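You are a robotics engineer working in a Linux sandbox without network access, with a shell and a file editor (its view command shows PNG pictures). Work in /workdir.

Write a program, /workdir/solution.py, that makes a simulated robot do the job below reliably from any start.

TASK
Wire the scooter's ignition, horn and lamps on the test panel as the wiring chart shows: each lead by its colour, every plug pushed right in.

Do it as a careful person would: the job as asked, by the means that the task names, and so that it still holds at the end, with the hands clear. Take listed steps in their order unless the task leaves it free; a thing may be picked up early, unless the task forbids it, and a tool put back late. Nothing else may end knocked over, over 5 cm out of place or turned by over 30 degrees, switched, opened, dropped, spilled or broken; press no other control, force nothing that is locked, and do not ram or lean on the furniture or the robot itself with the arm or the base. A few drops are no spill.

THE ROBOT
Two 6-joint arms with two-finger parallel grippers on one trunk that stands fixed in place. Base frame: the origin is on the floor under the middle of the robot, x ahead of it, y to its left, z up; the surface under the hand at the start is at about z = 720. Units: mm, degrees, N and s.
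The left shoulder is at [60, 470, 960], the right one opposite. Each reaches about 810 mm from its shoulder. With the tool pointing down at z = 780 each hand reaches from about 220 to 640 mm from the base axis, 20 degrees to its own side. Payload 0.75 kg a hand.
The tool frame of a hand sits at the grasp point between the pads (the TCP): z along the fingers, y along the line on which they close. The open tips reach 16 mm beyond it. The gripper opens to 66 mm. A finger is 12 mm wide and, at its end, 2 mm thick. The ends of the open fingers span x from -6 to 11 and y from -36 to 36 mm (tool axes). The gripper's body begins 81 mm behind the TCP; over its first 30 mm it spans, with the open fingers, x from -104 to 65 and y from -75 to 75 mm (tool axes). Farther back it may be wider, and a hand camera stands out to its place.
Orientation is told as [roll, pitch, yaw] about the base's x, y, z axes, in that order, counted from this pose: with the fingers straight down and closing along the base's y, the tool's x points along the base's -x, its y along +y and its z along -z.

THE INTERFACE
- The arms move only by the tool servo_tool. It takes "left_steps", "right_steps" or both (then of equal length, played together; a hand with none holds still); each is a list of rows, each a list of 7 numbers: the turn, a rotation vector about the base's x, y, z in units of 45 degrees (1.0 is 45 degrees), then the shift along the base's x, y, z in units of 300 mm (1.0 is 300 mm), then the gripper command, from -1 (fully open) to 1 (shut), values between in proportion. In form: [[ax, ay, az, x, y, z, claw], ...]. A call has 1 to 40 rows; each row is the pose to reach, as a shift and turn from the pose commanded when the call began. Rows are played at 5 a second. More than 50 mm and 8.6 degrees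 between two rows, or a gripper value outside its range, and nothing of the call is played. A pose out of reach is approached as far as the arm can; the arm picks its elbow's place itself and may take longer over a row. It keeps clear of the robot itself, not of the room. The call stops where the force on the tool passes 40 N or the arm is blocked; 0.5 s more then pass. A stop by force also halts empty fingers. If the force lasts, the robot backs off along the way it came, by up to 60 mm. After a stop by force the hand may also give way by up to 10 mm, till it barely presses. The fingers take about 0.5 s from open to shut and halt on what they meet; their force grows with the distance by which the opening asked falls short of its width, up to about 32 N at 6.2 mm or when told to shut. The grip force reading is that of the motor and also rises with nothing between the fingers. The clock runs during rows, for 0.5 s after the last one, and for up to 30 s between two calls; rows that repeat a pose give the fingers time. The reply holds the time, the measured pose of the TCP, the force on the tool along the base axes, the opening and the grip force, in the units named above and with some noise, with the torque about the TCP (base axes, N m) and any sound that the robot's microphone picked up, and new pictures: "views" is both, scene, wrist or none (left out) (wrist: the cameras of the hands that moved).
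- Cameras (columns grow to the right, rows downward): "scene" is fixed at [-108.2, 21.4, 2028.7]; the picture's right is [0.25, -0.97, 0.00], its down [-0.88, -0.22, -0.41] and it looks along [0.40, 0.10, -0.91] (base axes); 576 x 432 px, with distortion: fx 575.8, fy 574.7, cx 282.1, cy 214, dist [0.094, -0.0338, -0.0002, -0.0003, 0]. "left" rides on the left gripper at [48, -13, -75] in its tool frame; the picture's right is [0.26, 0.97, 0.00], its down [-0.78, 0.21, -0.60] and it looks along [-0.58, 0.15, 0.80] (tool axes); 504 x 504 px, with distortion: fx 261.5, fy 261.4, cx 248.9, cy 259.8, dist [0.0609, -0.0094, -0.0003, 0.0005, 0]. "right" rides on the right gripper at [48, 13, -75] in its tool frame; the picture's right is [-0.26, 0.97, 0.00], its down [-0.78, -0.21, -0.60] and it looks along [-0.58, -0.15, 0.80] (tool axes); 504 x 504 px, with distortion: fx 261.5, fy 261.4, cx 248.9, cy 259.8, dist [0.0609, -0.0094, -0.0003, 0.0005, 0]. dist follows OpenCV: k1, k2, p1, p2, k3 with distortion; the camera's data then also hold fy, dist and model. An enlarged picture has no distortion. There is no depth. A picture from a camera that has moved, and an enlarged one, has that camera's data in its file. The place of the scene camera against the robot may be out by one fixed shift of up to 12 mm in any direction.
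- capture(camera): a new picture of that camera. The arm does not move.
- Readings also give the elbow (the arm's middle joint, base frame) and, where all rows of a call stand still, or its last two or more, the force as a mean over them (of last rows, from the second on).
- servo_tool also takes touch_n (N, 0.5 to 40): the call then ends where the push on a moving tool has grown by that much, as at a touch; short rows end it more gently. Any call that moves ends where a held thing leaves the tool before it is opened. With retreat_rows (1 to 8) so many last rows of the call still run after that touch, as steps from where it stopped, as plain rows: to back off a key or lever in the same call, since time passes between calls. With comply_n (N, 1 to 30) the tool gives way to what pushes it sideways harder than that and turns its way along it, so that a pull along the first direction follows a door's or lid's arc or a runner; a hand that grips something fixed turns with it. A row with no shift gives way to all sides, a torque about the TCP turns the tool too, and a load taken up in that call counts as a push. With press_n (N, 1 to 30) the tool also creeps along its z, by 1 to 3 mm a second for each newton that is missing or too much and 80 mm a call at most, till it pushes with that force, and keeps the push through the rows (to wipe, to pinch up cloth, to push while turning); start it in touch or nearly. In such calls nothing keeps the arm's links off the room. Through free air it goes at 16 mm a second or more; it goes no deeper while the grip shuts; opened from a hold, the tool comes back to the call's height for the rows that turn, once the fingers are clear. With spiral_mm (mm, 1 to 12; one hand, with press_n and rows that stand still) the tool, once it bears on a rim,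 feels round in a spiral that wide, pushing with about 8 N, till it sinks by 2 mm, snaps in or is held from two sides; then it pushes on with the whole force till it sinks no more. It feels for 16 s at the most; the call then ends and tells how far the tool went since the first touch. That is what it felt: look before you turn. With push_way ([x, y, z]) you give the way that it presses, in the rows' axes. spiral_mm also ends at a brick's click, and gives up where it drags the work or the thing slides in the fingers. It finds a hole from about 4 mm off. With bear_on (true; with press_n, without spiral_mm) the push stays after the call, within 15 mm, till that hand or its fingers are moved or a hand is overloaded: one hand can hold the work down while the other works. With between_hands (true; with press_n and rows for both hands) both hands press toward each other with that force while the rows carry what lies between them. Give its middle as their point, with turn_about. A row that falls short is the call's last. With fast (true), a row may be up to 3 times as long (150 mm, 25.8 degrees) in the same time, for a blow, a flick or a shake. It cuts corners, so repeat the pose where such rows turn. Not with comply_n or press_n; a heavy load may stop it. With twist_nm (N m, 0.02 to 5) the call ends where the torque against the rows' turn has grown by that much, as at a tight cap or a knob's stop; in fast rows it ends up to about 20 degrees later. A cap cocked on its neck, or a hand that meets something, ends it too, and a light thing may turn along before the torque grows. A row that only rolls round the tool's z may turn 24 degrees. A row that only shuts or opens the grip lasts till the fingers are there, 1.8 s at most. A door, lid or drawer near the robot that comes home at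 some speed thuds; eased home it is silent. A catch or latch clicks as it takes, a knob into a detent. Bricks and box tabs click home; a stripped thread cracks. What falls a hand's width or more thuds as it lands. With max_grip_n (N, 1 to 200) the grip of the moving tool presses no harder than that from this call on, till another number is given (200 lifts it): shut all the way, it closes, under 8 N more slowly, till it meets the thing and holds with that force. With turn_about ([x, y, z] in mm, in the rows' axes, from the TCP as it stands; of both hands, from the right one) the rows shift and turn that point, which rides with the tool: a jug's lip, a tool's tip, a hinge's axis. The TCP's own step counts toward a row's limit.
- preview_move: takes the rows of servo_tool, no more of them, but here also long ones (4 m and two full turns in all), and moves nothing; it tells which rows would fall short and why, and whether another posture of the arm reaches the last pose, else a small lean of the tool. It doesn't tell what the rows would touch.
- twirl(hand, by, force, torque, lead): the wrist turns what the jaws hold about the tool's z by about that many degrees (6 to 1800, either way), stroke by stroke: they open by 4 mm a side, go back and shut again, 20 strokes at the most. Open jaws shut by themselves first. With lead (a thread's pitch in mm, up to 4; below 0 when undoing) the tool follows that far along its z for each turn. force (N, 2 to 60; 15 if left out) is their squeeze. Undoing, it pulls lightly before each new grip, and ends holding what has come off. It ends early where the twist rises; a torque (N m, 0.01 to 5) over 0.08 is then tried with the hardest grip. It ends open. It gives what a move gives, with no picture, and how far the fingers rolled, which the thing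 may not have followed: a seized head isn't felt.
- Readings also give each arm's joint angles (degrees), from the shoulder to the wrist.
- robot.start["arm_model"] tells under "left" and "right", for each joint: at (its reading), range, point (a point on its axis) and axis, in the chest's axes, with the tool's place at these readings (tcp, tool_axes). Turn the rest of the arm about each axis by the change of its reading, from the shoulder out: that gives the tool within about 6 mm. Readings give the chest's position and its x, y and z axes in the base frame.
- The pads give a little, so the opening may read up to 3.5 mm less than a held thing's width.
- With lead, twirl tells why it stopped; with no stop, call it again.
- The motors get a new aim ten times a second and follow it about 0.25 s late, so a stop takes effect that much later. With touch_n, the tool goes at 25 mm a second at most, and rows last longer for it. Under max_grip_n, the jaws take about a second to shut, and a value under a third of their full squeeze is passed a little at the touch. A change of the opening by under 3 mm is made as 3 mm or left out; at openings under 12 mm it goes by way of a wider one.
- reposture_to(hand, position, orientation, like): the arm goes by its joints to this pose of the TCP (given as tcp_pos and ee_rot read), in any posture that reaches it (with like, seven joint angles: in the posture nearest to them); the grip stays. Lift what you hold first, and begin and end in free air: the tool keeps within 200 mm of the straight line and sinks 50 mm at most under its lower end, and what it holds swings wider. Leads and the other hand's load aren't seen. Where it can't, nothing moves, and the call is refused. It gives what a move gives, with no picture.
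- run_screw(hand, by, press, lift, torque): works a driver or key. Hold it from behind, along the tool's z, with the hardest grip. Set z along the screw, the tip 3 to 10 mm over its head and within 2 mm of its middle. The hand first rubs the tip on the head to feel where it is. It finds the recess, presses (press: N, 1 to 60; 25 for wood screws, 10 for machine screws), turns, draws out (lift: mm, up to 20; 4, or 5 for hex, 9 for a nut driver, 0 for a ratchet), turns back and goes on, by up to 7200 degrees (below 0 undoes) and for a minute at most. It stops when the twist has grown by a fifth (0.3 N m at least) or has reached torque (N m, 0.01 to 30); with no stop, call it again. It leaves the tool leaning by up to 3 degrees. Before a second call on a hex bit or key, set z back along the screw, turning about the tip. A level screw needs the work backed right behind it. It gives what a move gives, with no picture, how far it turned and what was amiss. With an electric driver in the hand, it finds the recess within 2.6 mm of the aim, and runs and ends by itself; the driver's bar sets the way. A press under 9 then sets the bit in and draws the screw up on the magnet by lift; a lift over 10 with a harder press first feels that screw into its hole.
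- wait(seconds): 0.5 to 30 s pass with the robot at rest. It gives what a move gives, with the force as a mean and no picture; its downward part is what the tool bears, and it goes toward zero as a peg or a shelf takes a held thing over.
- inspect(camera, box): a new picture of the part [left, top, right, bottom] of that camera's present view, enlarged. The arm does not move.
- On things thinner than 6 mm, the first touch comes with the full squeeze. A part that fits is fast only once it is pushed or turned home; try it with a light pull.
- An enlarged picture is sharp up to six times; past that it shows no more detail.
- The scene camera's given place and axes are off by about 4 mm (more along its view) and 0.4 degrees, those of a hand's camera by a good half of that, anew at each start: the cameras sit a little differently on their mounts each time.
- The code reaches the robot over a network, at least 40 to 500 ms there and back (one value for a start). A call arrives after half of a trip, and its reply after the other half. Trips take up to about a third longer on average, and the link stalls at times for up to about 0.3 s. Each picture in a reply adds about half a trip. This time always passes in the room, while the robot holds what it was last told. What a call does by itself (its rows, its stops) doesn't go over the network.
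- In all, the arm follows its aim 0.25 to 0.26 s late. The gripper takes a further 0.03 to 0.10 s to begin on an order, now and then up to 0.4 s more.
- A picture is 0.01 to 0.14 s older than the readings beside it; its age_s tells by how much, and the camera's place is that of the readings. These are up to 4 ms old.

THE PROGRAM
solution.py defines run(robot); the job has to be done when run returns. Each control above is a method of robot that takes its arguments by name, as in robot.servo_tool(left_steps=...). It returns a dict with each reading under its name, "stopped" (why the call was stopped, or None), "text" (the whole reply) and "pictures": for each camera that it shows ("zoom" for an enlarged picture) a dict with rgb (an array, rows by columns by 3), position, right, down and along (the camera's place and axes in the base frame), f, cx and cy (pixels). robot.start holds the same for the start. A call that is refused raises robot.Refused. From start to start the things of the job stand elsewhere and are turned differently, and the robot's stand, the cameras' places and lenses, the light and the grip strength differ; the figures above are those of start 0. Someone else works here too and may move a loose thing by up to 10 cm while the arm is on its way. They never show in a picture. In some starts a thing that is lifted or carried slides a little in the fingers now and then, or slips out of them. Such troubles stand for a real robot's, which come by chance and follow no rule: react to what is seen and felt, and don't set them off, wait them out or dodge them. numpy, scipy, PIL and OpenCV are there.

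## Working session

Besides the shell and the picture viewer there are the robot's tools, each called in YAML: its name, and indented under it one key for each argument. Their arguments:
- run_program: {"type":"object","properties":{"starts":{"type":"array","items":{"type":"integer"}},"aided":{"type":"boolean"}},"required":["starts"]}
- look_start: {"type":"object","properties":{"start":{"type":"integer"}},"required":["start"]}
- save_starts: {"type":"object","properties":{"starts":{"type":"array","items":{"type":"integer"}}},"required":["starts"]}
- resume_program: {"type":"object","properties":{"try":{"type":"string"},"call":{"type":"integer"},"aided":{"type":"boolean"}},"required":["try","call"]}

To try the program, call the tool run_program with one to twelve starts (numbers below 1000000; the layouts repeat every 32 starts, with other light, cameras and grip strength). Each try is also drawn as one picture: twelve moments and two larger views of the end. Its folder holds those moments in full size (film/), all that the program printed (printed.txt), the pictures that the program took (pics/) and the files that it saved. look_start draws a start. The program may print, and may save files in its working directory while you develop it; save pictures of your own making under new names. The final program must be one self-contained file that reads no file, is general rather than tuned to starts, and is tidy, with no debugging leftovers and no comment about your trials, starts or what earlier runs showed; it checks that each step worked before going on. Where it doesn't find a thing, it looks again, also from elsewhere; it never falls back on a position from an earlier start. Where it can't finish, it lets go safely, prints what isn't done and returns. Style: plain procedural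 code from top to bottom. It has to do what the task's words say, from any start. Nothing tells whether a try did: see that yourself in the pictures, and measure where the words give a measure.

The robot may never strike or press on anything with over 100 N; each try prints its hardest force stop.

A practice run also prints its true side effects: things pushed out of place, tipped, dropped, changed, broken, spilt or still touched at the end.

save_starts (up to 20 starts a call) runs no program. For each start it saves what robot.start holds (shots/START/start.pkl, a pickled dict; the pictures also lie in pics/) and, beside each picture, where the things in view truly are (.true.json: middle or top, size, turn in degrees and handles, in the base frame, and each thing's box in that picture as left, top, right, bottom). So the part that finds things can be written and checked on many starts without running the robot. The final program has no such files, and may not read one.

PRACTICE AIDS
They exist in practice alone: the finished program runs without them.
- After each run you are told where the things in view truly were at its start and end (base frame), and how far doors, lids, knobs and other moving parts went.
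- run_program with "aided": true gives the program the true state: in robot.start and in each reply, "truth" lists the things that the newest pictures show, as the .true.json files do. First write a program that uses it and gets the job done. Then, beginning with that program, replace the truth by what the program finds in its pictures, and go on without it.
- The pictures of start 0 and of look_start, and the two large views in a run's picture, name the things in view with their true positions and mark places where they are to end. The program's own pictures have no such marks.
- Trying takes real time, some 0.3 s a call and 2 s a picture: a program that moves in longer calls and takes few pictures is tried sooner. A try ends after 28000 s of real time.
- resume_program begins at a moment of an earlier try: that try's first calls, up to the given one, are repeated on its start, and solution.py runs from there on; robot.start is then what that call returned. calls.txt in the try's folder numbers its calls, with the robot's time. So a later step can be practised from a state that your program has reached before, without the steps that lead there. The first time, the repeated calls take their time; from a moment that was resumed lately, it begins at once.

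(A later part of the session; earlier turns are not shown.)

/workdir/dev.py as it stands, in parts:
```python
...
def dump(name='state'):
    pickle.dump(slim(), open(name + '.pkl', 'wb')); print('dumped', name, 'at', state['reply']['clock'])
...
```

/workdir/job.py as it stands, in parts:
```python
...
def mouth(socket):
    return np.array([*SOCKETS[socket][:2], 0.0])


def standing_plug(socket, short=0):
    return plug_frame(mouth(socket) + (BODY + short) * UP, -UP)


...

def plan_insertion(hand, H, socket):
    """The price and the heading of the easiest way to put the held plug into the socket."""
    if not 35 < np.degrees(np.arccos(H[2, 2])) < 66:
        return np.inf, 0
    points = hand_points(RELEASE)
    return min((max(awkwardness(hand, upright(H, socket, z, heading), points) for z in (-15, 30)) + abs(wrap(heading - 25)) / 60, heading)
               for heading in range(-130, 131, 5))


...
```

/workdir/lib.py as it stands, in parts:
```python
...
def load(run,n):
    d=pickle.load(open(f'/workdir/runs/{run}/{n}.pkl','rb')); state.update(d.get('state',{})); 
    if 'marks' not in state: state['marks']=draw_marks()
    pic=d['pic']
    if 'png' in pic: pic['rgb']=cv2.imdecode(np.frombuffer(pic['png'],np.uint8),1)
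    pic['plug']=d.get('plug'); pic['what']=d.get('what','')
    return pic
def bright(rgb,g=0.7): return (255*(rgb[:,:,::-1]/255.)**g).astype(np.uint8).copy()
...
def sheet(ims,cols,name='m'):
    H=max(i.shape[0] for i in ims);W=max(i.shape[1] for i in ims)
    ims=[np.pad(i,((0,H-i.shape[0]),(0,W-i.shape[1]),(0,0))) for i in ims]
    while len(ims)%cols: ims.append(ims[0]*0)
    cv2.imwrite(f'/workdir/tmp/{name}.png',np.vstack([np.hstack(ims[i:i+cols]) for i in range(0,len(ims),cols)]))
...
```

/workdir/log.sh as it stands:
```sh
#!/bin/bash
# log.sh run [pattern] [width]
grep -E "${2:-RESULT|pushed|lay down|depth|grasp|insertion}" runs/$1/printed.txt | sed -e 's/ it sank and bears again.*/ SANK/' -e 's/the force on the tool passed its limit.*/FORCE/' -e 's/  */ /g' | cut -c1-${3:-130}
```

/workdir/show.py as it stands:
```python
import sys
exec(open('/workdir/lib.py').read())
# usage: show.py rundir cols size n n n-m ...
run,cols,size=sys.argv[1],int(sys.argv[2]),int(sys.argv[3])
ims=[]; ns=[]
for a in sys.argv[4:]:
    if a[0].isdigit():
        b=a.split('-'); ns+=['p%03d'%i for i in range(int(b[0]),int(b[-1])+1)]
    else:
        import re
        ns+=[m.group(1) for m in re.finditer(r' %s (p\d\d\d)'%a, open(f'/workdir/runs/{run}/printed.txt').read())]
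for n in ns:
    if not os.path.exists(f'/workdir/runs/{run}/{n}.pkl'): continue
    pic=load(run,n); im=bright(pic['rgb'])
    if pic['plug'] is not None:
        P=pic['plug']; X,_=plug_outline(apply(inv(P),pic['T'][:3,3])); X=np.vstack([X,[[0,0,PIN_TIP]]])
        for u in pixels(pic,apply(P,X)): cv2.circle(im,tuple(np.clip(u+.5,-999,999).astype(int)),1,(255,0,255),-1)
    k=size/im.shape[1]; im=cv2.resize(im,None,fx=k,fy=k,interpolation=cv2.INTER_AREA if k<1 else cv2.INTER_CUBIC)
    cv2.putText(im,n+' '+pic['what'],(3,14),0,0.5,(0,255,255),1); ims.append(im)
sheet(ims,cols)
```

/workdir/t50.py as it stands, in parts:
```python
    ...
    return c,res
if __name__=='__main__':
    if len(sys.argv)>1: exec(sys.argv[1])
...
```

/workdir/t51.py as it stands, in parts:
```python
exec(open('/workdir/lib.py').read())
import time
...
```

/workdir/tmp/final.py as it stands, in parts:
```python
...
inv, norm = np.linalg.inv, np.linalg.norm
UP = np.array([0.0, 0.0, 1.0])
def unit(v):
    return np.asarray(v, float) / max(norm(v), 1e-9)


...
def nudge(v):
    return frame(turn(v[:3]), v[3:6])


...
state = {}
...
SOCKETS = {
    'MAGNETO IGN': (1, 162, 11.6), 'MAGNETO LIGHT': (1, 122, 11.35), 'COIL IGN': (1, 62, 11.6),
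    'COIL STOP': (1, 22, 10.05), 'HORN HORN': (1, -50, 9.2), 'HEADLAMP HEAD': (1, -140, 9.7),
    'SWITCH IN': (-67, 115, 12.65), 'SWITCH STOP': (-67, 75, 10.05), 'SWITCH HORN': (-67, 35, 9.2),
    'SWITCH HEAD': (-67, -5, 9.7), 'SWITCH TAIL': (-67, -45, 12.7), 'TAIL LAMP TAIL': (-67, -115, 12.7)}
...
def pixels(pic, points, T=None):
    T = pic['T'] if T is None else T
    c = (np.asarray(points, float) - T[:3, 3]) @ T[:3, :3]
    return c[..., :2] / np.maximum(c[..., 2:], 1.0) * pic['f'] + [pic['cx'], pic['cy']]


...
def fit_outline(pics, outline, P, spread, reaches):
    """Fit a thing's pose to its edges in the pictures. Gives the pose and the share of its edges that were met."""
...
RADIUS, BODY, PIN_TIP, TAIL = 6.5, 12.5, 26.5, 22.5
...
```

```bash
cd /workdir && for r in runs/040_* runs/041_start1[23]9 runs/041_start132; do echo "== $r"; ./log.sh $(basename $r) "unseen" 150; done; awk '$1>1150' runs/044_start175/printed.txt | grep -vE "^RESULT|^dumped" | sed 's/  */ /g' | cut -c1-175 | awk '$1<1225' | tail -32
```

```text
== runs/040_start106
1141.0 l unseen (SWITCH IN) (SWITCH TAIL) | -37 147 187 q -16 5 106 -15 67 77 g 65.6
1225.4 l unseen (SWITCH IN, SWITCH HORN, SWITCH HEAD) () | -36 144 191 q -17 3 107 -14 65 77 g 65.6
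== runs/040_start110
 999.6 l unseen (SWITCH IN) () | -30 145 194 q -24 -2 112 -14 65 80 g 65.5
== runs/040_start115
 992.8 l unseen (SWITCH IN) () | -35 145 197 q -17 4 105 -14 68 77 g 66.1
== runs/040_start117
 936.1 l unseen (SWITCH IN) () | -36 146 189 q -17 17 88 -21 75 73 g 65.8
== runs/040_start120
 915.3 l unseen (SWITCH IN, TAIL LAMP TAIL) () | -29 150 184 q -29 14 94 -14 70 79 g 65.5
== runs/040_start126
 948.6 l unseen (SWITCH IN) () | -36 147 189 q -20 26 74 -16 76 70 g 65.9
== runs/040_start96
 960.5 l unseen (SWITCH IN) () | -30 145 197 q -24 2 107 -16 69 81 g 65.7
== runs/040_start98
1093.7 l unseen (SWITCH IN) () | -33 148 194 q -24 20 83 -15 76 74 g 65.5
== runs/041_start129
1163.6 l unseen (SWITCH IN, SWITCH HORN) (HEADLAMP HEAD, SWITCH HEAD) | -37 148 194 q -15 22 80 -16 74 72 g 66.0
1270.4 l unseen (SWITCH IN) (HORN HORN, COIL IGN, SWITCH HEAD) | -37 149 191 q -15 22 81 -15 74 73 g 66.0
1396.4 l unseen (SWITCH IN, SWITCH HORN) (SWITCH TAIL, COIL IGN, SWITCH HEAD) | -37 148 194 q -15 21 81 -16 74 72 g 65.8
== runs/041_start139
1026.2 l unseen (SWITCH IN) () | -29 147 198 q -27 9 97 -13 67 80 g 65.7
== runs/041_start132
1358.2 l unseen (SWITCH IN) () | -31 147 195 q -21 5 104 -16 66 79 g 65.6
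1175.2 l plug p185 white 0.69 0.25 [-66.7 75.1 15.4] [-0.73 -0.14 -0.67] | -67 95 197 q -48 8 99 16 67 -78 g 65.7
1175.2 l checked SWITCH STOP None | -67 95 197 q -48 8 99 16 67 -78 g 65.7
1189.3 l check p186 -100 -60 13 | -19 -65 181 q -45 42 48 -15 87 69 g 65.7
1189.3 l plug p187 purple 0.64 0.90 [-66.6 -115.6 11.7] [-0.01 0.00 -1.00] | -19 -65 181 q -45 42 48 -15 87 69 g 65.7
1189.3 l checked TAIL LAMP TAIL -0.24 | -19 -65 181 q -45 42 48 -15 87 69 g 65.7
1194.1 l check p188 110 -60 28 | -28 144 200 q -25 9 98 -16 68 77 g 65.7
1194.1 l plug p189 yellow 0.49 0.61 [-66.9 114.4 15.0] [0.06 0.14 -0.99] | -28 144 200 q -25 9 98 -16 68 77 g 65.7
1194.1 l checked SWITCH IN 3.77 | -28 144 200 q -25 9 98 -16 68 77 g 65.7
1194.1 l plug p190 white 0.39 0.85 [-66.8 74.7 11.9] [0.00 -0.00 -1.00] | -28 144 200 q -25 9 98 -16 68 77 g 65.7
1194.1 l checked SWITCH STOP -0.06 | -28 144 200 q -25 9 98 -16 68 77 g 65.7
1194.1 l unseen () (SWITCH IN) | -28 144 200 q -25 9 98 -16 68 77 g 65.7
1204.3 l plug p191 yellow 0.86 0.85 [-66.8 114.7 12.2] [-0.00 0.00 -1.00] | -71 136 40 q -13 26 127 -79 49 143 g 25.6
1204.3 l short -0.17 | -71 136 40 q -13 26 127 -79 49 143 g 25.6
1204.3 l withdraw 32.00 | -71 136 40 q -13 26 127 -79 49 143 g 25.6
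1213.2 l SHORT [-57.1 -70.4 189.0] | -22 -17 156 q -47 29 75 1 67 -2 g 65.9
1215.2 l SHORT [-57.1 -70.4 189.0] | -44 -81 201 q -53 29 67 1 66 -1 g 65.9
1216.9 l check p192 -100 0 0 | -58 -75 190 q -54 27 72 0 64 -1 g 65.9
1220.0 l STOP [-1.1 1.8 -1.8] stopped in row 7 (left hand): the arm was blocked; the commanded pose is now the measured one | -87 14 123 q -49 20 96 -2 56 2 g 65.7
1220.0 l SHORT [-60.5 26.7 189.0] | -87 14 123 q -49 20 96 -2 56 2 g 65.7
1221.9 l check p193 0 0 21 | -50 27 182 q -47 14 94 0 58 0 g 65.7
1221.9 l plug p194 red 0.66 0.26 [-8.1 63.8 49.0] [-0.91 -0.28 -0.30] | -50 27 182 q -47 14 94 0 58 0 g 65.7
1221.9 l checked COIL IGN None | -50 27 182 q -47 14 94 0 58 0 g 65.7
1221.9 l plug p195 white 0.51 0.24 [-15.6 30.0 54.0] [-0.44 -0.34 -0.83] | -50 26 184 q -47 14 93 0 58 0 g 65.7
1221.9 l checked COIL STOP None | -50 26 184 q -47 14 93 0 58 0 g 65.7
1221.9 l plug p196 green 0.60 0.62 [-0.0 -48.4 15.9] [0.00 0.01 -1.00] | -50 26 185 q -47 13 93 0 58 0 g 65.7
1221.9 l checked HORN HORN 0.65 | -50 26 185 q -47 13 93 0 58 0 g 65.7
1221.9 l plug p197 green 0.71 0.23 [-63.1 29.4 7.6] [-0.59 0.62 -0.52] | -49 26 185 q -47 13 93 0 58 0 g 65.7
1221.9 l checked SWITCH HORN None | -49 26 185 q -47 13 93 0 58 0 g 65.7
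1221.9 l plug p198 blue 0.66 0.56 [-67.2 -5.6 15.5] [-0.04 0.14 -0.99] | -49 26 186 q -47 13 93 0 58 0 g 65.7
1221.9 l checked SWITCH HEAD 4.44 | -49 26 186 q -47 13 93 0 58 0 g 65.7
1221.9 l plug p199 purple 0.64 0.85 [-66.8 -44.9 13.8] [0.00 0.02 -1.00] | -49 26 187 q -47 13 93 0 58 0 g 65.7
1221.9 l checked SWITCH TAIL 1.24 | -49 26 187 q -47 13 93 0 58 0 g 65.7
```

```bash
cd /workdir && grep -nE "pushed|short|checked SWITCH HEAD|RESULT blue|unseen|plug p... blue" runs/044_start163/printed.txt | awk -F: '{print $2}' | sed 's/  */ /g' | awk '($1>740)||($1=="RESULT")' | cut -c1-210
```

```text
 746.0 r pushed B 3 [-0.5 0.8 -7.9] 5 9 [-0.8 0.6 -13.3] 9 * 17 [-1.1 0.7 -14.3] 16 * | -10 -143 21 q 65 40 106 -101 42 139 g 12.6
 750.2 r plug p126 blue 0.99 0.84 [0.8 -140.1 12.3] [0.00 -0.00 -1.00] | -18 -145 37 q 66 37 108 -98 43 137 g 25.5
 750.2 r short -0.22 | -18 -145 37 q 66 37 108 -98 43 137 g 25.5
RESULT blue HEADLAMP HEAD True True False
 758.0 r plug p129 blue 0.99 0.91 [-139.8 -18.1 -25.0] [-0.67 0.68 -0.30] | -156 -67 137 q 69 27 83 0 58 3 g 65.9
 770.3 l plug p130 blue 0.99 0.94 [-138.7 -18.8 -24.9] [-0.66 0.68 -0.31] | -137 -27 16 q -65 53 62 3 91 -18 g 31.8
 772.3 l plug p131 blue 0.99 0.92 [-139.1 -18.7 -25.3] [-0.66 0.68 -0.31] | -134 -24 -4 q -64 54 65 4 86 -18 g 31.8
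 810.9 l pushed B 3 [-0.7 -0.1 -7.8] 5 9 [-0.8 -0.2 -10.1] 13 13 [-0.7 0.1 -13.2] 15 * | -72 -13 24 q -73 63 53 45 101 -131 g 12.6
 814.9 l plug p136 blue 0.65 0.80 [-67.1 -5.9 13.1] [0.00 0.02 -1.00] | -77 -23 42 q -74 63 49 45 104 -129 g 25.5
 814.9 l short 0.35 | -77 -23 42 q -74 63 49 45 104 -129 g 25.5
RESULT blue SWITCH HEAD True True False
 887.4 r pushed B 3 [-0.3 0.9 -6.1] 4 4 [-0.1 0.8 -9.4] 8 9 [-0.9 0.9 -12.5] 8 13 [-0.8 0.8 -14.2] 11 * | -66 -55 22 q 49 44 92 81 40 -113 g 12.6
 891.5 r short -0.15 | -61 -62 42 q 48 41 93 78 40 -111 g 26.3
 941.7 r pushed B 3 [-0.6 0.7 -7.0] 5 9 [-0.5 1.1 -10.1] 15 13 [-0.7 0.9 -12.0] 13 17 [-1.4 0.8 -14.4] 14 * 17 [-1.4 0.7 -14.5] 12 * | -67 -124 21 q 42 39 110 102 45 -140 g 12.6
 945.6 r short -0.57 | -64 -133 40 q 41 36 111 99 46 -138 g 25.5
 953.6 r plug p161 blue 0.83 0.59 [0.4 -140.0 15.7] [-0.08 -0.02 -1.00] | -54 -132 185 q 56 22 81 0 65 1 g 65.9
 964.4 r plug p168 blue 0.70 0.27 [-63.2 2.6 0.5] [-0.43 -0.83 0.35] | -53 -32 185 q 61 42 47 0 78 3 g 65.9
1000.8 l plug p177 blue 0.74 0.34 [-70.0 -5.3 10.0] [-0.28 -0.05 -0.96] | -70 -4 193 q -63 22 81 20 74 -71 g 65.9
1029.0 r plug p185 blue 0.90 0.79 [-66.9 -4.8 13.7] [-0.00 0.00 -1.00] | -116 0 169 q 77 49 42 -29 85 80 g 65.9
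1041.5 l unseen (SWITCH IN, TAIL LAMP TAIL) (HEADLAMP HEAD, MAGNETO LIGHT) | -29 146 184 q -33 8 102 -11 68 79 g 65.9
1059.2 r plug p189 blue 1.00 0.88 [1.0 -139.9 12.3] [0.00 0.00 -1.00] | -20 -142 40 q 67 38 100 -77 46 124 g 25.5
1059.2 r short -0.21 | -20 -142 40 q 67 38 100 -77 46 124 g 25.5
1074.3 l short -0.10 | -20 119 40 q -62 28 122 87 48 -137 g 25.5
1082.4 l plug p195 blue 0.84 0.87 [1.2 -139.7 13.1] [0.00 0.00 -1.00] | -55 -70 182 q -60 30 70 5 68 2 g 65.9
1093.9 l plug p201 blue 0.64 0.55 [-66.7 -5.8 16.2] [-0.07 0.16 -0.99] | -60 31 193 q -54 12 96 5 59 2 g 65.9
1190.7 l unseen (SWITCH IN, TAIL LAMP TAIL) (SWITCH HEAD) | -30 146 182 q -33 8 102 -11 68 80 g 65.9
1198.9 l plug p234 blue 0.81 0.88 [1.1 -139.9 12.7] [0.00 0.00 -1.00] | -53 -69 182 q -60 30 70 6 68 2 g 65.9
1209.0 l plug p241 blue 0.65 0.50 [-66.8 -4.9 18.8] [-0.07 0.15 -0.99] | -59 32 197 q -53 12 95 5 59 3 g 65.9
1255.2 l plug p254 blue 0.73 0.33 [-65.7 -4.5 20.5] [-0.24 -0.07 -0.97] | -68 -5 197 q -63 22 80 20 74 -71 g 65.9
1290.2 r plug p265 blue 0.88 0.84 [-66.8 -4.9 13.6] [-0.00 0.00 -1.00] | -115 0 170 q 77 49 40 -29 86 79 g 65.9
1303.4 l unseen (SWITCH IN) (TAIL LAMP TAIL) | -29 147 181 q -32 9 102 -11 68 80 g 65.9
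1321.8 r short -0.11 | -68 -136 39 q 44 32 113 97 36 -131 g 25.5
```

```bash
cd /workdir && python3 - <<'EOF'
import glob,re
for f in sorted(glob.glob('runs/044*/printed.txt')):
    L=[l.split() for l in open(f) if l.strip()]
    out=[]
    for a,b in zip(L,L[1:]):
        if len(b)>4 and b[2]=='checked':
            v=b[b.index('|')-1]
            if v!='None' and float(v)>1.5: out.append(' '.join(b[3:b.index('|')-1])[:10]+':'+a[3]+'/'+a[6]+'/'+v)
    print(f[5:17],out)
EOF
```

```text
044_start128 ['HEADLAMP H:p159/0.54/2.03', 'COIL IGN:p163/0.77/1.62', 'MAGNETO IG:p168/0.53/2.86', 'MAGNETO LI:p169/0.64/2.50', 'TAIL LAMP :p191/0.62/4.03', 'SWITCH TAI:p198/0.60/1.63', 'MAGNETO IG:p204/0.56/2.51', 'SWITCH HEA:p215/0.62/1.88', 'TAIL LAMP :p225/0.68/2.73', 'COIL STOP:p228/0.62/2.56', 'SWITCH TAI:p232/0.63/2.29', 'MAGNETO LI:p238/0.58/2.16', 'SWITCH HEA:p249/0.63/1.80']
044_start163 ['HEADLAMP H:p161/0.59/2.05', 'MAGNETO LI:p171/0.72/2.09', 'SWITCH HEA:p201/0.55/5.82', 'TAIL LAMP :p233/0.69/2.18']
044_start165 ['SWITCH HEA:p205/0.66/3.81', 'MAGNETO LI:p210/0.61/2.38', 'SWITCH HEA:p245/0.66/3.98', 'MAGNETO IG:p247/0.55/2.54']
044_start166 ['SWITCH IN:p175/0.58/4.83', 'TAIL LAMP :p184/0.64/3.94', 'COIL IGN:p186/0.58/2.92', 'SWITCH IN:p206/0.54/5.20', 'SWITCH HEA:p211/0.70/2.39', 'TAIL LAMP :p223/0.67/3.34', 'COIL STOP:p225/0.67/2.83', 'COIL IGN:p229/0.56/1.81', 'SWITCH HEA:p246/0.67/2.03']
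044_start167 []
044_start169 ['SWITCH IN:p189/0.59/4.85', 'TAIL LAMP :p223/0.65/3.64', 'MAGNETO IG:p233/0.61/2.54', 'SWITCH HEA:p249/0.73/2.49']
044_start172 ['HORN HORN:p164/0.72/1.60']
044_start173 []
044_start175 ['SWITCH IN:p189/0.61/3.77', 'SWITCH HEA:p198/0.56/4.44', 'MAGNETO IG:p201/0.58/2.83', 'SWITCH HEA:p261/0.61/2.46', 'SWITCH IN:p264/0.67/4.06']
044_start177 ['HEADLAMP H:p167/0.54/1.91', 'HEADLAMP H:p200/0.57/2.07', 'TAIL LAMP :p212/0.54/2.74', 'MAGNETO LI:p235/0.89/2.58']
044_start178 ['HEADLAMP H:p164/0.54/3.02']
044_start180 []
```

```bash
cd /workdir && python3 show.py 044_start169 4 380 193-197 189 223 233 && cp tmp/m.png tmp/m1.png && grep -hE " short " runs/04[04]*/printed.txt | awk '{print $4}' | sort -n | awk '{printf "%s ", $1}'; echo; ./log.sh 044_start169 "short|pushed" 200 | awk '$1>640 && $1<830'; ./log.sh 044_start177 "short|pushed|RESULT green" 200 | sed -n 13,24p
```

```text
-0.83 -0.81 -0.77 -0.77 -0.75 -0.72 -0.71 -0.70 -0.69 -0.66 -0.65 -0.63 -0.62 -0.61 -0.60 -0.60 -0.59 -0.58 -0.57 -0.57 -0.56 -0.55 -0.55 -0.54 -0.54 -0.52 -0.50 -0.50 -0.49 -0.49 -0.48 -0.48 -0.47 -0.47 -0.46 -0.46 -0.45 -0.45 -0.45 -0.45 -0.44 -0.44 -0.44 -0.43 -0.43 -0.43 -0.43 -0.43 -0.41 -0.41 -0.41 -0.41 -0.41 -0.40 -0.40 -0.40 -0.40 -0.39 -0.39 -0.37 -0.37 -0.37 -0.36 -0.36 -0.35 -0.34 -0.34 -0.33 -0.33 -0.33 -0.33 -0.32 -0.32 -0.32 -0.32 -0.32 -0.31 -0.31 -0.31 -0.31 -0.31 -0.31 -0.30 -0.30 -0.30 -0.30 -0.30 -0.30 -0.30 -0.30 -0.30 -0.29 -0.29 -0.29 -0.28 -0.28 -0.28 -0.28 -0.28 -0.28 -0.27 -0.27 -0.27 -0.26 -0.26 -0.26 -0.26 -0.26 -0.26 -0.25 -0.25 -0.25 -0.25 -0.25 -0.24 -0.24 -0.24 -0.24 -0.24 -0.24 -0.24 -0.24 -0.24 -0.24 -0.24 -0.23 -0.23 -0.23 -0.23 -0.23 -0.23 -0.22 -0.22 -0.22 -0.22 -0.21 -0.21 -0.21 -0.21 -0.20 -0.20 -0.20 -0.20 -0.20 -0.19 -0.19 -0.19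 -0.19 -0.18 -0.18 -0.18 -0.18 -0.18 -0.18 -0.18 -0.18 -0.17 -0.17 -0.17 -0.17 -0.17 -0.16 -0.16 -0.16 -0.16 -0.16 -0.15 -0.15 -0.15 -0.15 -0.15 -0.15 -0.15 -0.15 -0.15 -0.15 -0.14 -0.14 -0.14 -0.14 -0.13 -0.13 -0.13 -0.13 -0.13 -0.13 -0.13 -0.12 -0.12 -0.12 -0.12 -0.12 -0.12 -0.12 -0.11 -0.11 -0.11 -0.11 -0.10 -0.10 -0.10 -0.10 -0.09 -0.09 -0.09 -0.09 -0.08 -0.08 -0.08 -0.08 -0.08 -0.07 -0.07 -0.07 -0.07 -0.07 -0.07 -0.06 -0.06 -0.06 -0.06 -0.05 -0.05 -0.05 -0.05 -0.05 -0.04 -0.04 -0.04 -0.04 -0.03 -0.02 -0.02 -0.02 -0.02 -0.01 -0.01 -0.00 None None None None None None None 0.01 0.01 0.01 0.01 0.02 0.02 0.03 0.03 0.03 0.04 0.04 0.04 0.04 0.05 0.05 0.06 0.06 0.06 0.07 0.07 0.09 0.09 0.10 0.10 0.11 0.11 0.12 0.12 0.13 0.14 0.15 0.15 0.17 0.19 0.19 0.21 0.21 0.22 0.23 0.25 0.25 0.26 0.28 0.31 0.31 0.33 0.34 0.34 0.35 0.36 0.40 0.41 0.42 0.44 0.44 0.45 0.48 0.48 0.49 0.49 0.50 0.50 0.54 0.54 0.55 0.55 0.56 0.57 0.62 0.64 0.64 0.66 0.71 0.73 0.80 0.81 0.82 0.87 0.88 0.88 0.88 0.91 0.92 0.93 0.96 1.01 1.06 1.11 1.13 1.13 1.17 1.18 1.21 1.22 1.28 1.30 1.32 1.32 1.37 1.39 1.45 1.45 1.48 1.49 1.52 1.53 1.54 1.56 1.58 1.65 1.66 1.67 1.68 1.71 1.75 1.81 1.83 1.85 1.89 2.09 2.14 2.25 2.44 2.56 2.95 3.06 3.22 3.23 3.27 3.42 3.59 3.61 3.66 3.68 3.69 3.70 3.71 3.75 3.77 3.78 3.79 3.88 3.92 3.93 4.01 4.03 4.21 4.32 4.34 4.34 4.36 4.52 4.65 
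 660.2 r pushed B 3 [0.2 -0.2 -4.5] 4 4 [0.2 -0.2 -7.1] 5 9 [0.3 -0.2 -9.1] 11 13 [-0.2 -0.3 -10.1] 13 17 [-0.3 -0.2 -11.0] 15 20 [-0.5 -0.3 -11.3] 20 22 [-0.5 -0.1 -12.6] 21 | -8 -53 23 q 62 58 69 -8
 664.5 r short 2.25 | -21 -55 38 q 63 54 73 -86 38 110 g 25.7
 688.4 r pushed B 12 [0.1 -1.1 28.9] 12 17 [-0.5 -1.2 28.8] 16 22 [-0.6 -1.3 28.7] 22 25 [-0.7 -1.6 28.4] 25 27 [-0.6 -1.6 28.0] 30 28 [-0.5 -1.4 28.0] 31 28 [-0.7 -1.4 28.0] 31 | -7 -54 43 q 62 55 72
 692.4 r short 1.37 | -17 -57 62 q 63 52 75 -92 39 117 g 26.4
 719.4 r pushed B 12 [0.2 -1.2 28.3] 12 17 [-0.1 -1.2 28.2] 17 22 [0.0 -1.2 28.0] 24 25 [-0.1 -1.3 27.8] 28 27 [-0.1 -1.4 27.7] 30 28 [0.0 -1.4 27.5] 32 * 25 [-0.0 -1.8 27.5] 27 * | -6 -54 42 q 62 55 
 723.4 r short 1.49 | -16 -56 59 q 63 52 76 -96 39 120 g 26.4
 747.6 r pushed B 12 [0.7 -1.6 27.9] 12 17 [-0.1 -1.5 27.8] 16 22 [-0.6 -1.1 27.3] 23 25 [-0.8 -1.1 27.1] 28 27 [-0.9 -1.2 27.0] 30 28 [-1.0 -1.2 26.8] 31 28 [-1.1 -1.1 26.8] 28 | -8 -55 41 q 62 55 74
 751.7 r short 1.52 | -19 -56 59 q 63 52 77 -99 40 123 g 25.7
 775.6 r pushed B 12 [0.7 -1.6 28.7] 12 17 [0.6 -1.4 28.6] 19 22 [0.1 -1.6 28.1] 25 25 [-0.1 -1.6 27.9] 28 27 [-0.1 -1.8 28.1] 30 28 [-0.1 -1.8 28.0] 32 28 [-0.0 -1.8 28.0] 30 | -7 -55 42 q 62 55 76 -
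 780.0 r short 1.58 | -18 -57 59 q 63 52 79 -104 40 128 g 26.4
 475.7 l pushed B 3 [0.1 -0.4 -4.1] 8 4 [-0.1 -0.5 -7.4] 7 9 [-0.1 -0.3 -8.7] 16 13 [-0.3 -0.2 -9.2] 18 17 [-0.1 -0.1 -9.9] 18 20 [-0.6 0.2 -13.7] 21 * 17 [-0.6 0.1 -13.8] 17 * | -76 70 22 q -65 50 85
 479.4 l short -0.24 | -83 63 39 q -66 48 84 67 72 -120 g 26.5
 560.9 r pushed B 3 [1.0 -0.1 -4.7] 7 4 [0.6 0.2 -7.9] 8 9 [0.9 -0.1 -9.3] 12 13 [-0.3 0.6 -10.2] 16 17 [-0.4 0.8 -12.1] 18 20 [-0.7 0.9 -13.1] 18 * 17 [-0.8 0.9 -13.1] 20 * | -8 -52 24 q 57 50 83 -86
 564.5 r short 1.53 | -17 -55 40 q 58 46 85 -85 32 114 g 25.6
 586.5 r pushed B 12 [-0.8 -0.1 27.3] 11 17 [-1.3 0.1 27.0] 15 22 [-1.5 0.1 26.9] 23 25 [-1.4 0.3 26.7] 26 27 [-1.7 0.4 26.4] 28 28 [-1.9 0.4 26.0] 30 28 [-2.4 0.6 25.7] 29 | -8 -53 42 q 57 47 85 -91 
 591.3 r short 1.68 | -18 -56 62 q 58 43 88 -88 32 114 g 25.8
 614.5 r pushed B 12 [0.0 -1.1 27.8] 13 17 [-0.6 -0.6 27.3] 18 22 [-0.8 -0.8 27.1] 24 25 [-1.0 -0.8 26.8] 26 27 [-0.9 -0.7 26.7] 29 28 [-1.1 -0.4 26.4] 28 28 [-1.1 -0.7 26.4] 27 | -7 -54 42 q 57 47 87
 618.2 r short 1.32 | -17 -56 60 q 58 44 90 -99 33 125 g 25.8
 642.1 r pushed B 12 [-0.3 -0.9 28.5] 12 17 [-0.4 -0.7 28.4] 16 22 [-0.1 -0.6 27.8] 25 25 [-0.2 -0.5 27.6] 25 27 [-0.4 -0.9 27.5] 28 28 [-0.4 -0.8 27.4] 27 28 [-0.5 -0.7 27.3] 29 | -7 -54 42 q 57 48 8
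 645.8 r short 1.28 | -18 -56 58 q 58 44 92 -111 34 132 g 26.5
 669.5 r pushed B 12 [1.6 -1.5 27.4] 10 17 [0.5 -1.0 27.3] 17 22 [-0.1 -1.0 26.7] 23 25 [-0.1 -1.0 26.6] 26 27 [-0.1 -1.0 26.4] 28 28 [0.0 -1.0 26.2] 31 28 [0.1 -0.9 26.3] 31 | -7 -54 41 q 56 48 91 -1
 673.6 r short 1.39 | -16 -57 58 q 57 44 95 -121 35 142 g 25.8
```

View /workdir/tmp/m1.png

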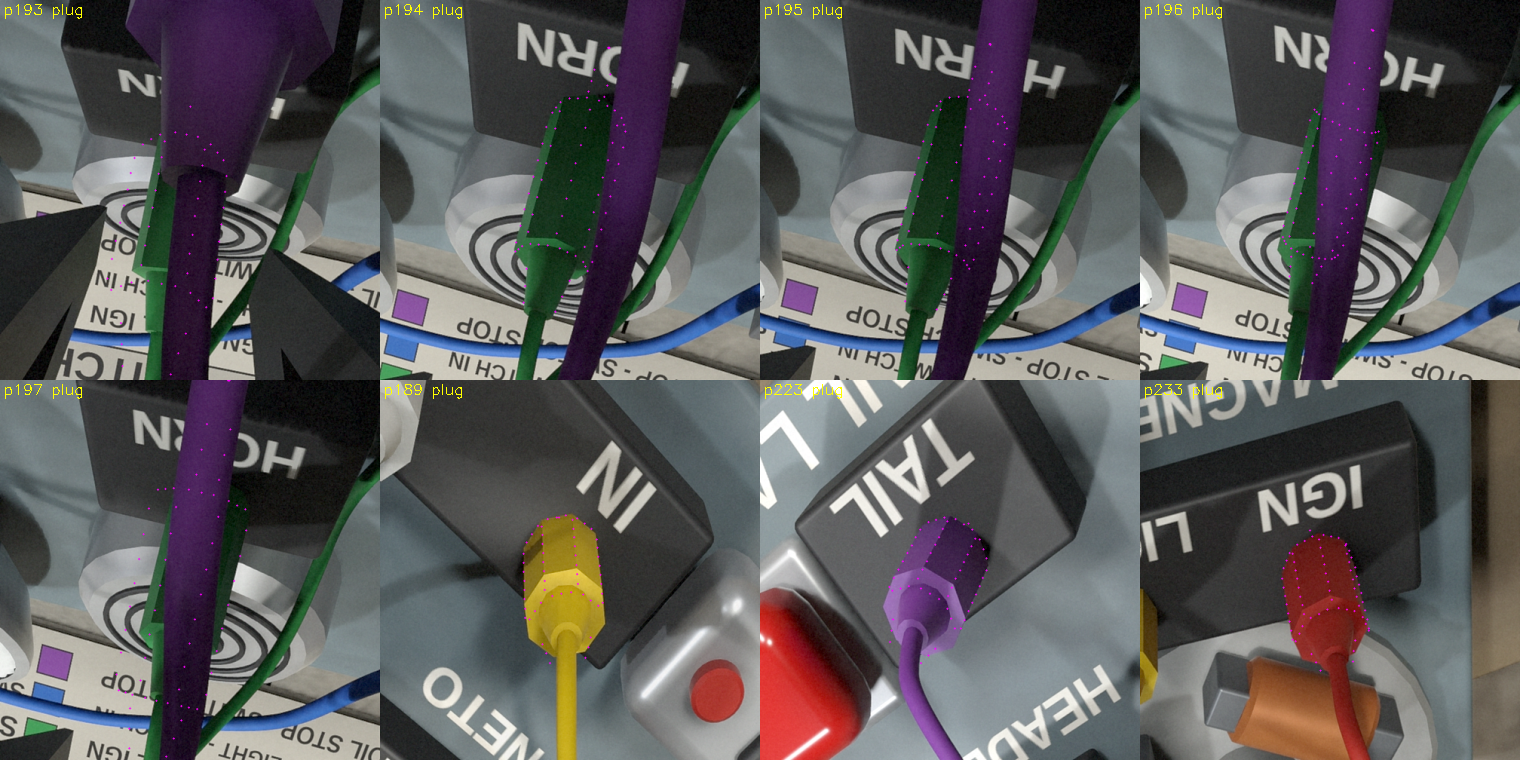

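```bash
cd /workdir && cat > t52.py <<'EOF'
exec(open('/workdir/lib.py').read())
import sys,glob
from multiprocessing import Pool
def cases():
    out=[]
    for d in sorted(glob.glob('runs/04[04]*')):
        run=d.split('/')[1]
        L=[l.split() for l in open(d+'/printed.txt') if l.strip()]
        for a,b in zip(L,L[1:]):
            if len(b)>4 and b[2] in('checked','short') and a[2]=='plug':
                if run in('044_start169','044_start175') and float(b[0])>(1450 if '169' in run else 1210): continue
                v=b[b.index('|')-1]; out.append((run,a[3],b[2],None if v=='None' else float(v),float(a[6])))
    return out
def which(pic):
    return min(SOCKETS,key=lambda s: norm(pixels(pic,mouth(s)+13.5*UP)-np.array(pic['rgb'].shape[1::-1])/2))
def new(pic,socket):
    fits=[fit_outline([pic], plug_outline, standing_plug(socket, h) @ nudge([0,0,roll,0,0,0]), (2,2,15,2,2,3), [2.2,1.4,0.8,0.5]) for h in (0,3,6,10) for roll in (-15,0,15)]
    P,share=max(fits,key=lambda f:f[1])
    eye = pic['T'][:3, 3] - mouth(socket)
    ray = P[:3, 3] - mouth(socket) - eye
    centre = eye - ray * (eye[:2] @ ray[:2]) / (ray[:2] @ ray[:2])
    return centre[2]-BODY,share,norm(centre[:2]),norm(centre-eye-ray)/norm(ray),np.degrees(np.arccos(-unit(ray)[2])),P[2,2]
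def trial(c):
    pic=load(c[0],c[1]); s=which(pic)
    return c,s,new(pic,s)
if __name__=='__main__':
    cv2.setNumThreads(1)
    R=Pool(2).map(trial,cases()); pickle.dump(R,open('tmp/t52.pkl','wb'))
EOF
export OMP_NUM_THREADS=1 OPENBLAS_NUM_THREADS=1; time python3 t52.py; cat > t53.py <<'EOF'
import pickle,numpy as np
R=pickle.load(open('/workdir/tmp/t52.pkl','rb'))
np.set_printoptions(precision=2,suppress=True,linewidth=200)
C=[(c,s,r) for c,s,r in R if c[2]=='short']; F=[(c,s,r) for c,s,r in R if c[2]=='checked']
d=np.array([r[0]-c[3] for c,s,r in C if c[3] is not None]); print('close',len(C),'diff pct',np.percentile(d,[0,1,5,50,95,99,100]),'share',np.percentile([r[1] for c,s,r in C],[0,1,5,50]))
for c,s,r in C:
    if c[3] is None or abs(r[0]-c[3])>0.35 or r[1]<0.55: print('  ',c,s,np.array(r))
A=np.array([r for c,s,r in F]); print('far',len(F))
for lo,hi in ((0,.4),(.4,.5),(.5,.6),(.6,.7),(.7,1)):
  for a0,a1 in ((0,15),(15,22),(22,30),(30,90)):
    m=(A[:,1]>=lo)&(A[:,1]<hi)&(A[:,4]>=a0)&(A[:,4]<a1)
    if m.sum(): print(lo,hi,'angle',a0,a1,m.sum(),np.percentile(A[m,0],[0,5,50,95,100]))
EOF
python3 t53.py
```

```text
close 384 diff pct [-1.47 -0.63 -0.1  -0.    0.01  0.39  3.87] share [0.27 0.45 0.63 0.8 ]
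   ('040_start120', 'p065', 'short', 1.06, 0.62) COIL STOP [-0.4   0.9   0.23  0.01 72.86 -1.  ]
   ('040_start98', 'p071', 'short', 0.42, 0.58) COIL STOP [-0.48  0.76  0.05  0.01 72.18 -1.  ]
   ('040_start98', 'p072', 'short', 0.45, 0.57) COIL STOP [-0.04  0.62  0.38  0.01 63.34 -1.  ]
   ('044_start165', 'p064', 'short', 0.19, 0.64) MAGNETO LIGHT [-0.39  0.79  0.5   0.   59.19 -1.  ]
   ('044_start169', 'p108', 'short', 1.37, 0.83) HORN HORN [ 1.61  0.45  0.45  0.07 70.28 -1.  ]
   ('044_start169', 'p109', 'short', 1.49, 0.76) HORN HORN [ 5.36  0.54  0.8   0.   74.4  -1.  ]
   ('044_start169', 'p110', 'short', 1.52, 0.84) HORN HORN [ 0.05  0.54  0.49  0.   73.65 -1.  ]
   ('044_start169', 'p111', 'short', 1.58, 0.81) HORN HORN [ 2.72  0.44  0.26  0.08 75.89 -0.98]
   ('044_start169', 'p193', 'short', None, 0.44) HORN HORN [ 2.14  0.37  0.5   0.05 71.78 -1.  ]
   ('044_start169', 'p194', 'short', 0.31, 0.52) HORN HORN [-0.23  0.56  0.58  0.   58.07 -1.  ]
   ('044_start169', 'p195', 'short', None, 0.46) HORN HORN [-0.49  0.47  0.63  0.   59.6  -1.  ]
   ('044_start169', 'p196', 'short', None, 0.36) HORN HORN [10.02  0.27  0.21  0.02 63.87 -1.  ]
   ('044_start169', 'p197', 'short', None, 0.4) HORN HORN [ 0.88  0.27  0.96  0.   62.68 -1.  ]
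   ('044_start172', 'p064', 'short', 0.11, 0.64) MAGNETO LIGHT [-0.44  0.8   0.49  0.   58.27 -1.  ]
   ('044_start172', 'p192', 'short', None, 0.52) HORN HORN [-0.19  0.54  0.01  0.   65.34 -1.  ]
   ('044_start172', 'p193', 'short', 0.49, 0.53) HORN HORN [-0.07  0.59  0.4   0.01 66.66 -1.  ]
   ('044_start173', 'p060', 'short', 0.33, 0.71) MAGNETO LIGHT [-0.46  0.87  0.53  0.   69.38 -1.  ]
   ('044_start177', 'p103', 'short', 1.53, 0.72) HORN HORN [ 2.28  0.66  0.52  0.01 74.8  -1.  ]
   ('044_start177', 'p104', 'short', 1.68, 0.68) HORN HORN [ 2.52  0.6   0.53  0.01 65.92 -1.  ]
far 704
0 0.4 angle 0 15 1 [1.44 1.44 1.44 1.44 1.44]
0.4 0.5 angle 0 15 1 [1.13 1.13 1.13 1.13 1.13]
0.4 0.5 angle 15 22 3 [0.4  0.47 1.11 2.69 2.86]
0.5 0.6 angle 0 15 3 [0.21 0.25 0.67 0.75 0.76]
0.5 0.6 angle 15 22 12 [-0.66 -0.27  1.3   2.32  2.75]
0.5 0.6 angle 22 30 14 [-0.08 -0.05  0.76  1.55  1.67]
0.5 0.6 angle 30 90 10 [0.19 0.23 0.45 0.88 0.95]
0.6 0.7 angle 0 15 17 [-0.61 -0.43  0.42  1.53  1.84]
0.6 0.7 angle 15 22 36 [-0.96 -0.5   0.5   2.3   2.52]
0.6 0.7 angle 22 30 52 [-0.04  0.12  0.67  1.3   2.52]
0.6 0.7 angle 30 90 52 [-0.38  0.08  0.43  0.83  1.1 ]
0.7 1 angle 0 15 31 [-0.17 -0.04  0.46  1.09  1.24]
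0.7 1 angle 15 22 114 [-1.21 -0.57  0.4   1.25  1.77]
0.7 1 angle 22 30 180 [-0.89 -0.3   0.25  1.07  2.56]
0.7 1 angle 30 90 178 [-0.68  0.    0.38  0.99  1.61]
real	2m41.430s
user	3m44.184s
sys	1m28.954s
```

```bash
cd /workdir && python3 show.py 044_start169 4 380 105-111 && cp tmp/m.png tmp/m1.png && awk '$1>630 && $1<790' runs/044_start169/printed.txt | grep -v pushed | sed 's/  */ /g' | cut -c1-170; awk '$1>535 && $1<680' runs/044_start177/printed.txt | grep -v pushed | sed 's/  */ /g' | cut -c1-170; awk '$1>1200 && $1<1260' runs/044_start177/printed.txt | sed 's/  */ /g' | cut -c1-200
```

```text
 634.5 r held p103 0.77 0.90 True [3.0 -0.1 12.2] 59.72 | -10 -56 49 q 62 54 69 -77 39 97 g 12.5
 636.1 r over p104 0 | -6 -51 48 q 62 55 70 -84 38 106 g 12.5
 636.1 r held p105 0.75 0.05 True [3.0 -0.0 12.1] 59.61 | -6 -51 48 q 62 55 70 -84 38 106 g 12.5
 643.6 r enter [-1.3 -2.2 0.2] [-0.3 0.2 1.9] [0.8 1.2 -1.4] [1.1 1.6 -1.0] | -7 -51 34 q 62 57 69 -84 38 107 g 12.5
 661.4 r held p106 0.78 0.62 True [2.9 0.0 12.1] 57.66 | -9 -53 23 q 62 58 70 -87 37 110 g 12.8
 664.5 r plug p107 green 0.73 0.72 [-0.4 -51.1 15.0] [-0.02 0.02 -1.00] | -21 -55 38 q 63 54 73 -86 38 110 g 25.7
 664.5 r short 2.25 | -21 -55 38 q 63 54 73 -86 38 110 g 25.7
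 692.4 r plug p108 green 0.79 0.83 [0.7 -51.1 14.0] [-0.01 0.03 -1.00] | -17 -57 62 q 63 52 75 -92 39 117 g 26.4
 692.4 r short 1.37 | -17 -57 62 q 63 52 75 -92 39 117 g 26.4
 723.4 r plug p109 green 0.84 0.76 [1.0 -50.7 14.0] [0.00 0.03 -1.00] | -16 -56 59 q 63 52 76 -96 39 120 g 26.4
 723.4 r short 1.49 | -16 -56 59 q 63 52 76 -96 39 120 g 26.4
 751.7 r plug p110 green 0.80 0.84 [1.5 -50.6 13.9] [-0.02 0.03 -1.00] | -19 -56 59 q 63 52 77 -99 40 123 g 25.7
 751.7 r short 1.52 | -19 -56 59 q 63 52 77 -99 40 123 g 25.7
 780.0 r plug p111 green 0.84 0.81 [0.9 -50.8 14.1] [-0.01 0.03 -1.00] | -18 -57 59 q 63 52 79 -104 40 128 g 26.4
 780.0 r short 1.58 | -18 -57 59 q 63 52 79 -104 40 128 g 26.4
 780.0 r withdraw 32.00 | -18 -57 59 q 63 52 79 -104 40 128 g 26.4
 782.3 l scene p112 | -173 344 269 q -5 -19 114 -6 88 -8 g 66.0
 788.5 r overlook p113 [-145.0 8.4 -36.0] 29 | -163 -24 139 q 65 43 55 -1 66 -2 g 66.0
 788.5 r plug p114 green 0.98 0.89 [-137.3 31.6 -25.4] [-0.70 0.65 -0.29] | -163 -24 139 q 65 43 55 -1 66 -2 g 66.0
 788.5 l options ((1.27, left)) | -173 344 269 q -5 -19 114 -6 88 -8 g 66.0
 537.6 r held p100 0.74 0.45 True [3.7 0.2 12.4] 55.71 | -9 -56 51 q 58 46 83 -80 35 108 g 12.6
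 539.6 r over p101 0 | -7 -52 47 q 58 47 83 -82 33 111 g 12.6
 539.6 r held p102 0.74 0.11 True [3.7 0.2 12.5] 56.12 | -7 -52 47 q 58 47 82 -82 33 111 g 12.6
 545.0 r enter [0.9 0.5 5.2] [-0.1 -0.1 3.1] [0.15 0.07 -0.19] [0.5 0.8 -1.6] | -7 -52 35 q 58 49 82 -82 33 111 g 12.4
 564.5 r plug p103 green 0.86 0.72 [1.2 -49.4 13.9] [-0.03 0.01 -1.00] | -17 -55 40 q 58 46 85 -85 32 114 g 25.6
 564.5 r short 1.53 | -17 -55 40 q 58 46 85 -85 32 114 g 25.6
 591.3 r plug p104 green 0.88 0.68 [1.5 -50.4 14.0] [-0.03 0.02 -1.00] | -18 -56 62 q 58 43 88 -88 32 114 g 25.8
 591.3 r short 1.68 | -18 -56 62 q 58 43 88 -88 32 114 g 25.8
 618.2 r plug p105 green 0.94 0.68 [1.5 -50.5 13.7] [-0.03 0.02 -1.00] | -17 -56 60 q 58 44 90 -99 33 125 g 25.8
 618.2 r short 1.32 | -17 -56 60 q 58 44 90 -99 33 125 g 25.8
 645.8 r plug p106 green 0.93 0.61 [0.7 -50.7 13.9] [-0.00 0.04 -1.00] | -18 -56 58 q 58 44 92 -111 34 132 g 26.5
 645.8 r short 1.28 | -18 -56 58 q 58 44 92 -111 34 132 g 26.5
 673.6 r plug p107 green 0.94 0.68 [1.3 -50.8 13.9] [-0.02 0.03 -1.00] | -16 -57 58 q 57 44 95 -121 35 142 g 25.8
 673.6 r short 1.39 | -16 -57 58 q 57 44 95 -121 35 142 g 25.8
 673.6 r withdraw 32.00 | -16 -57 58 q 57 44 95 -121 35 142 g 25.8
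 676.9 l scene p108 | -191 397 271 q -7 -20 115 3 88 -3 g 65.9
1202.6 l check p190 110 -60 25 | -31 148 179 q -30 26 76 -12 78 80 g 65.7
1202.6 l plug p191 yellow 0.56 0.27 [-74.1 111.6 5.0] [0.45 -0.82 -0.36] | -30 148 179 q -29 26 76 -12 78 80 g 65.7
1202.6 l checked SWITCH IN None | -30 148 179 q -29 26 76 -12 78 80 g 65.7
1202.6 l plug p192 white 0.41 0.90 [-66.6 74.9 12.6] [0.00 -0.00 -1.00] | -30 148 180 q -30 26 76 -12 78 80 g 65.7
1202.6 l checked SWITCH STOP 0.02 | -30 148 180 q -30 26 76 -12 78 80 g 65.7
1202.6 l unseen (SWITCH IN, TAIL LAMP TAIL) (HORN HORN, HEADLAMP HEAD) | -30 148 180 q -30 26 76 -12 78 80 g 65.7
1219.5 r plug p193 green 0.76 0.82 [1.6 -49.7 13.9] [-0.01 -0.00 -1.00] | -27 -56 38 q 57 44 86 -74 27 99 g 24.6
1219.5 r short 1.66 | -27 -56 38 q 57 44 86 -74 27 99 g 24.6
1242.0 r pushed B 12 [1.9 -0.6 28.8] 13 17 [0.8 -0.9 27.9] 20 22 [1.1 -0.8 27.7] 25 25 [1.3 -0.9 27.6] 28 27 [1.3 -0.9 27.1] 32 28 [1.5 -0.9 27.0] 32 28 [1.8 -0.8 26.7] 32 | -3 -51 43 q 55 46 84 -82 2
1245.8 r plug p194 green 0.81 0.81 [1.2 -49.7 12.2] [-0.01 -0.00 -1.00] | -12 -53 60 q 56 43 86 -79 25 103 g 26.0
1245.8 r short -0.12 | -12 -53 60 q 56 43 86 -79 25 103 g 26.0
1245.8 r withdraw 32.00 | -12 -53 60 q 56 43 86 -79 25 103 g 26.0
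1252.3 r plug p195 blue 0.99 0.85 [0.5 -139.9 12.8] [0.00 -0.00 -1.00] | -21 -141 42 q 54 38 99 -80 34 117 g 25.8
1252.3 r short 0.10 | -21 -141 42 q 54 38 99 -80 34 117 g 25.8
1252.3 r withdraw 32.00 | -21 -141 42 q 54 38 99 -80 34 117 g 25.8
1259.3 r check p196 -100 0 25 | -62 -126 186 q 46 26 74 4 64 -1 g 65.9
1259.3 r plug p197 purple 0.78 0.65 [-67.1 -44.8 13.2] [0.00 -0.01 -1.00] | -62 -126 186 q 46 26 74 4 64 -1 g 65.9
1259.3 r checked SWITCH TAIL 0.96 | -62 -126 186 q 46 26 74 4 64 -1 g 65.9
1259.3 r plug p198 purple 0.74 0.33 [-65.2 -113.5 16.9] [-0.24 -0.19 -0.95] | -61 -126 186 q 46 26 74 4 64 -1 g 65.9
1259.3 r checked TAIL LAMP TAIL None | -61 -126 186 q 46 26 74 4 64 -1 g 65.9
1259.3 r plug p199 green 0.89 0.77 [1.0 -49.7 12.7] [0.00 -0.00 -1.00] | -61 -126 186 q 46 26 74 4 64 -1 g 65.9
1259.3 r checked HORN HORN 0.45 | -61 -126 186 q 46 26 74 4 64 -1 g 65.9
1259.3 r plug p200 blue 0.88 0.57 [0.5 -139.8 15.4] [-0.08 -0.01 -1.00] | -61 -126 186 q 46 26 74 4 64 -1 g 65.9
1259.3 r checked HEADLAMP HEAD 2.07 | -61 -126 186 q 46 26 74 4 64 -1 g 65.9
```

View /workdir/tmp/m1.png

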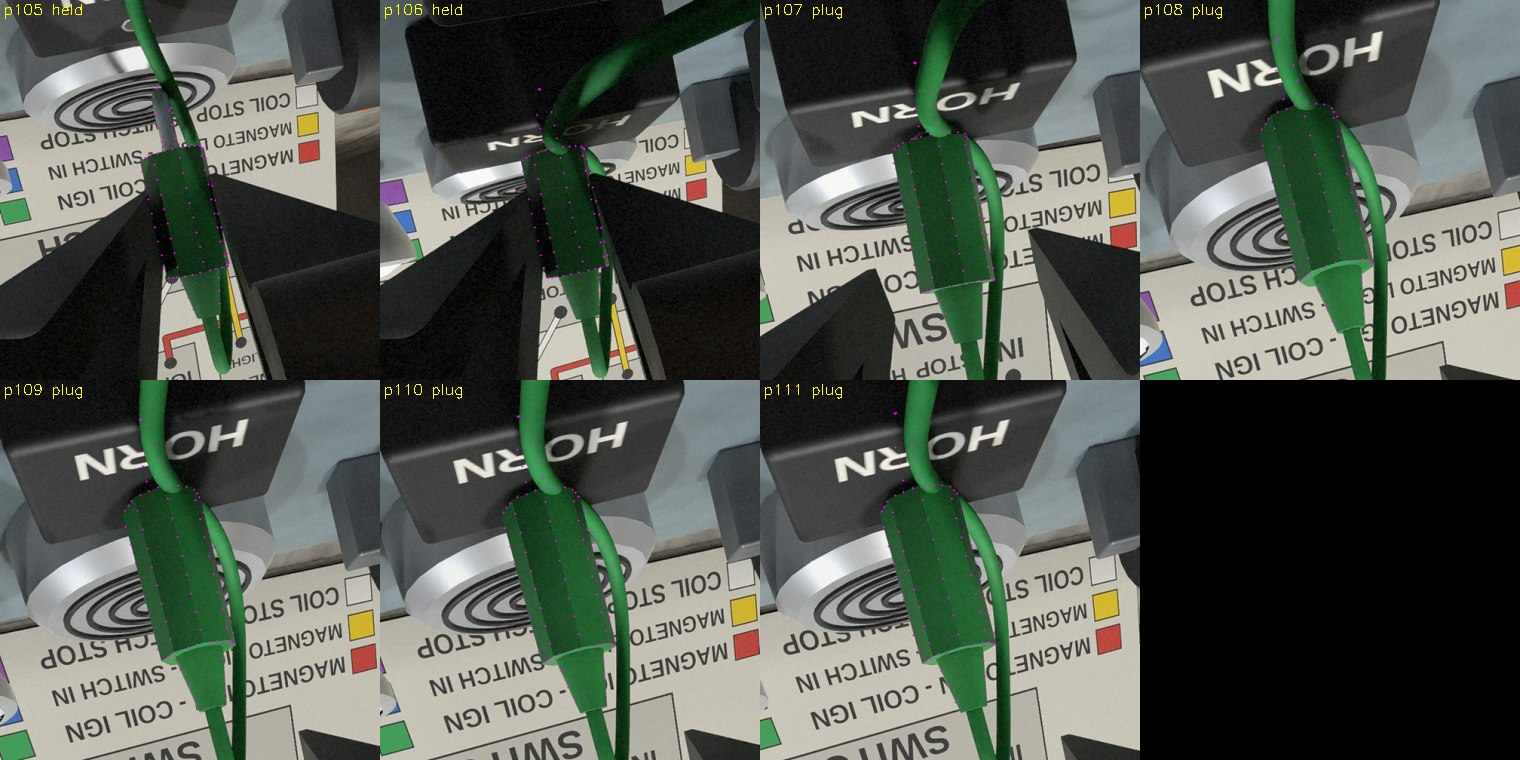

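```bash
cd /workdir && cat > t54.py <<'EOF'
exec(open('/workdir/lib.py').read())
import sys,glob
name=sys.argv[1]; ims=[]
for d in sorted(glob.glob(sys.argv[2] if len(sys.argv)>2 else 'runs/04[04]*')):
    run=d.split('/')[1]; last=None; shorts=[]; seen=None
    for l in open(d+'/printed.txt'):
        w=l.split()
        if l.startswith('RESULT'):
            if name in l: break
            last=None; shorts=[]; seen=None
        elif len(w)>3 and w[2]=='over': last=w[3]; hand=w[1]
        elif len(w)>3 and w[2]=='insertion': head=w[4]
        elif len(w)>3 and w[2]=='short': shorts.append(w[3])
        elif len(w)>3 and w[2]=='plug' and last and not seen: seen=w[3]
    pic=load(run,last); im=cv2.resize(bright(pic['rgb']),(304,304),interpolation=cv2.INTER_AREA)
    cv2.putText(im,f"{run[9:]} {hand}{head} {state['x'][3]:.0f},{state['x'][4]:.0f}",(3,14),0,0.5,(0,255,255),1); cv2.putText(im,' '.join(shorts),(3,30),0,0.5,(0,255,255),1); ims.append(im)
sheet(ims,5)
EOF
python3 t54.py "HORN HORN"
```

```text
(no output)
```

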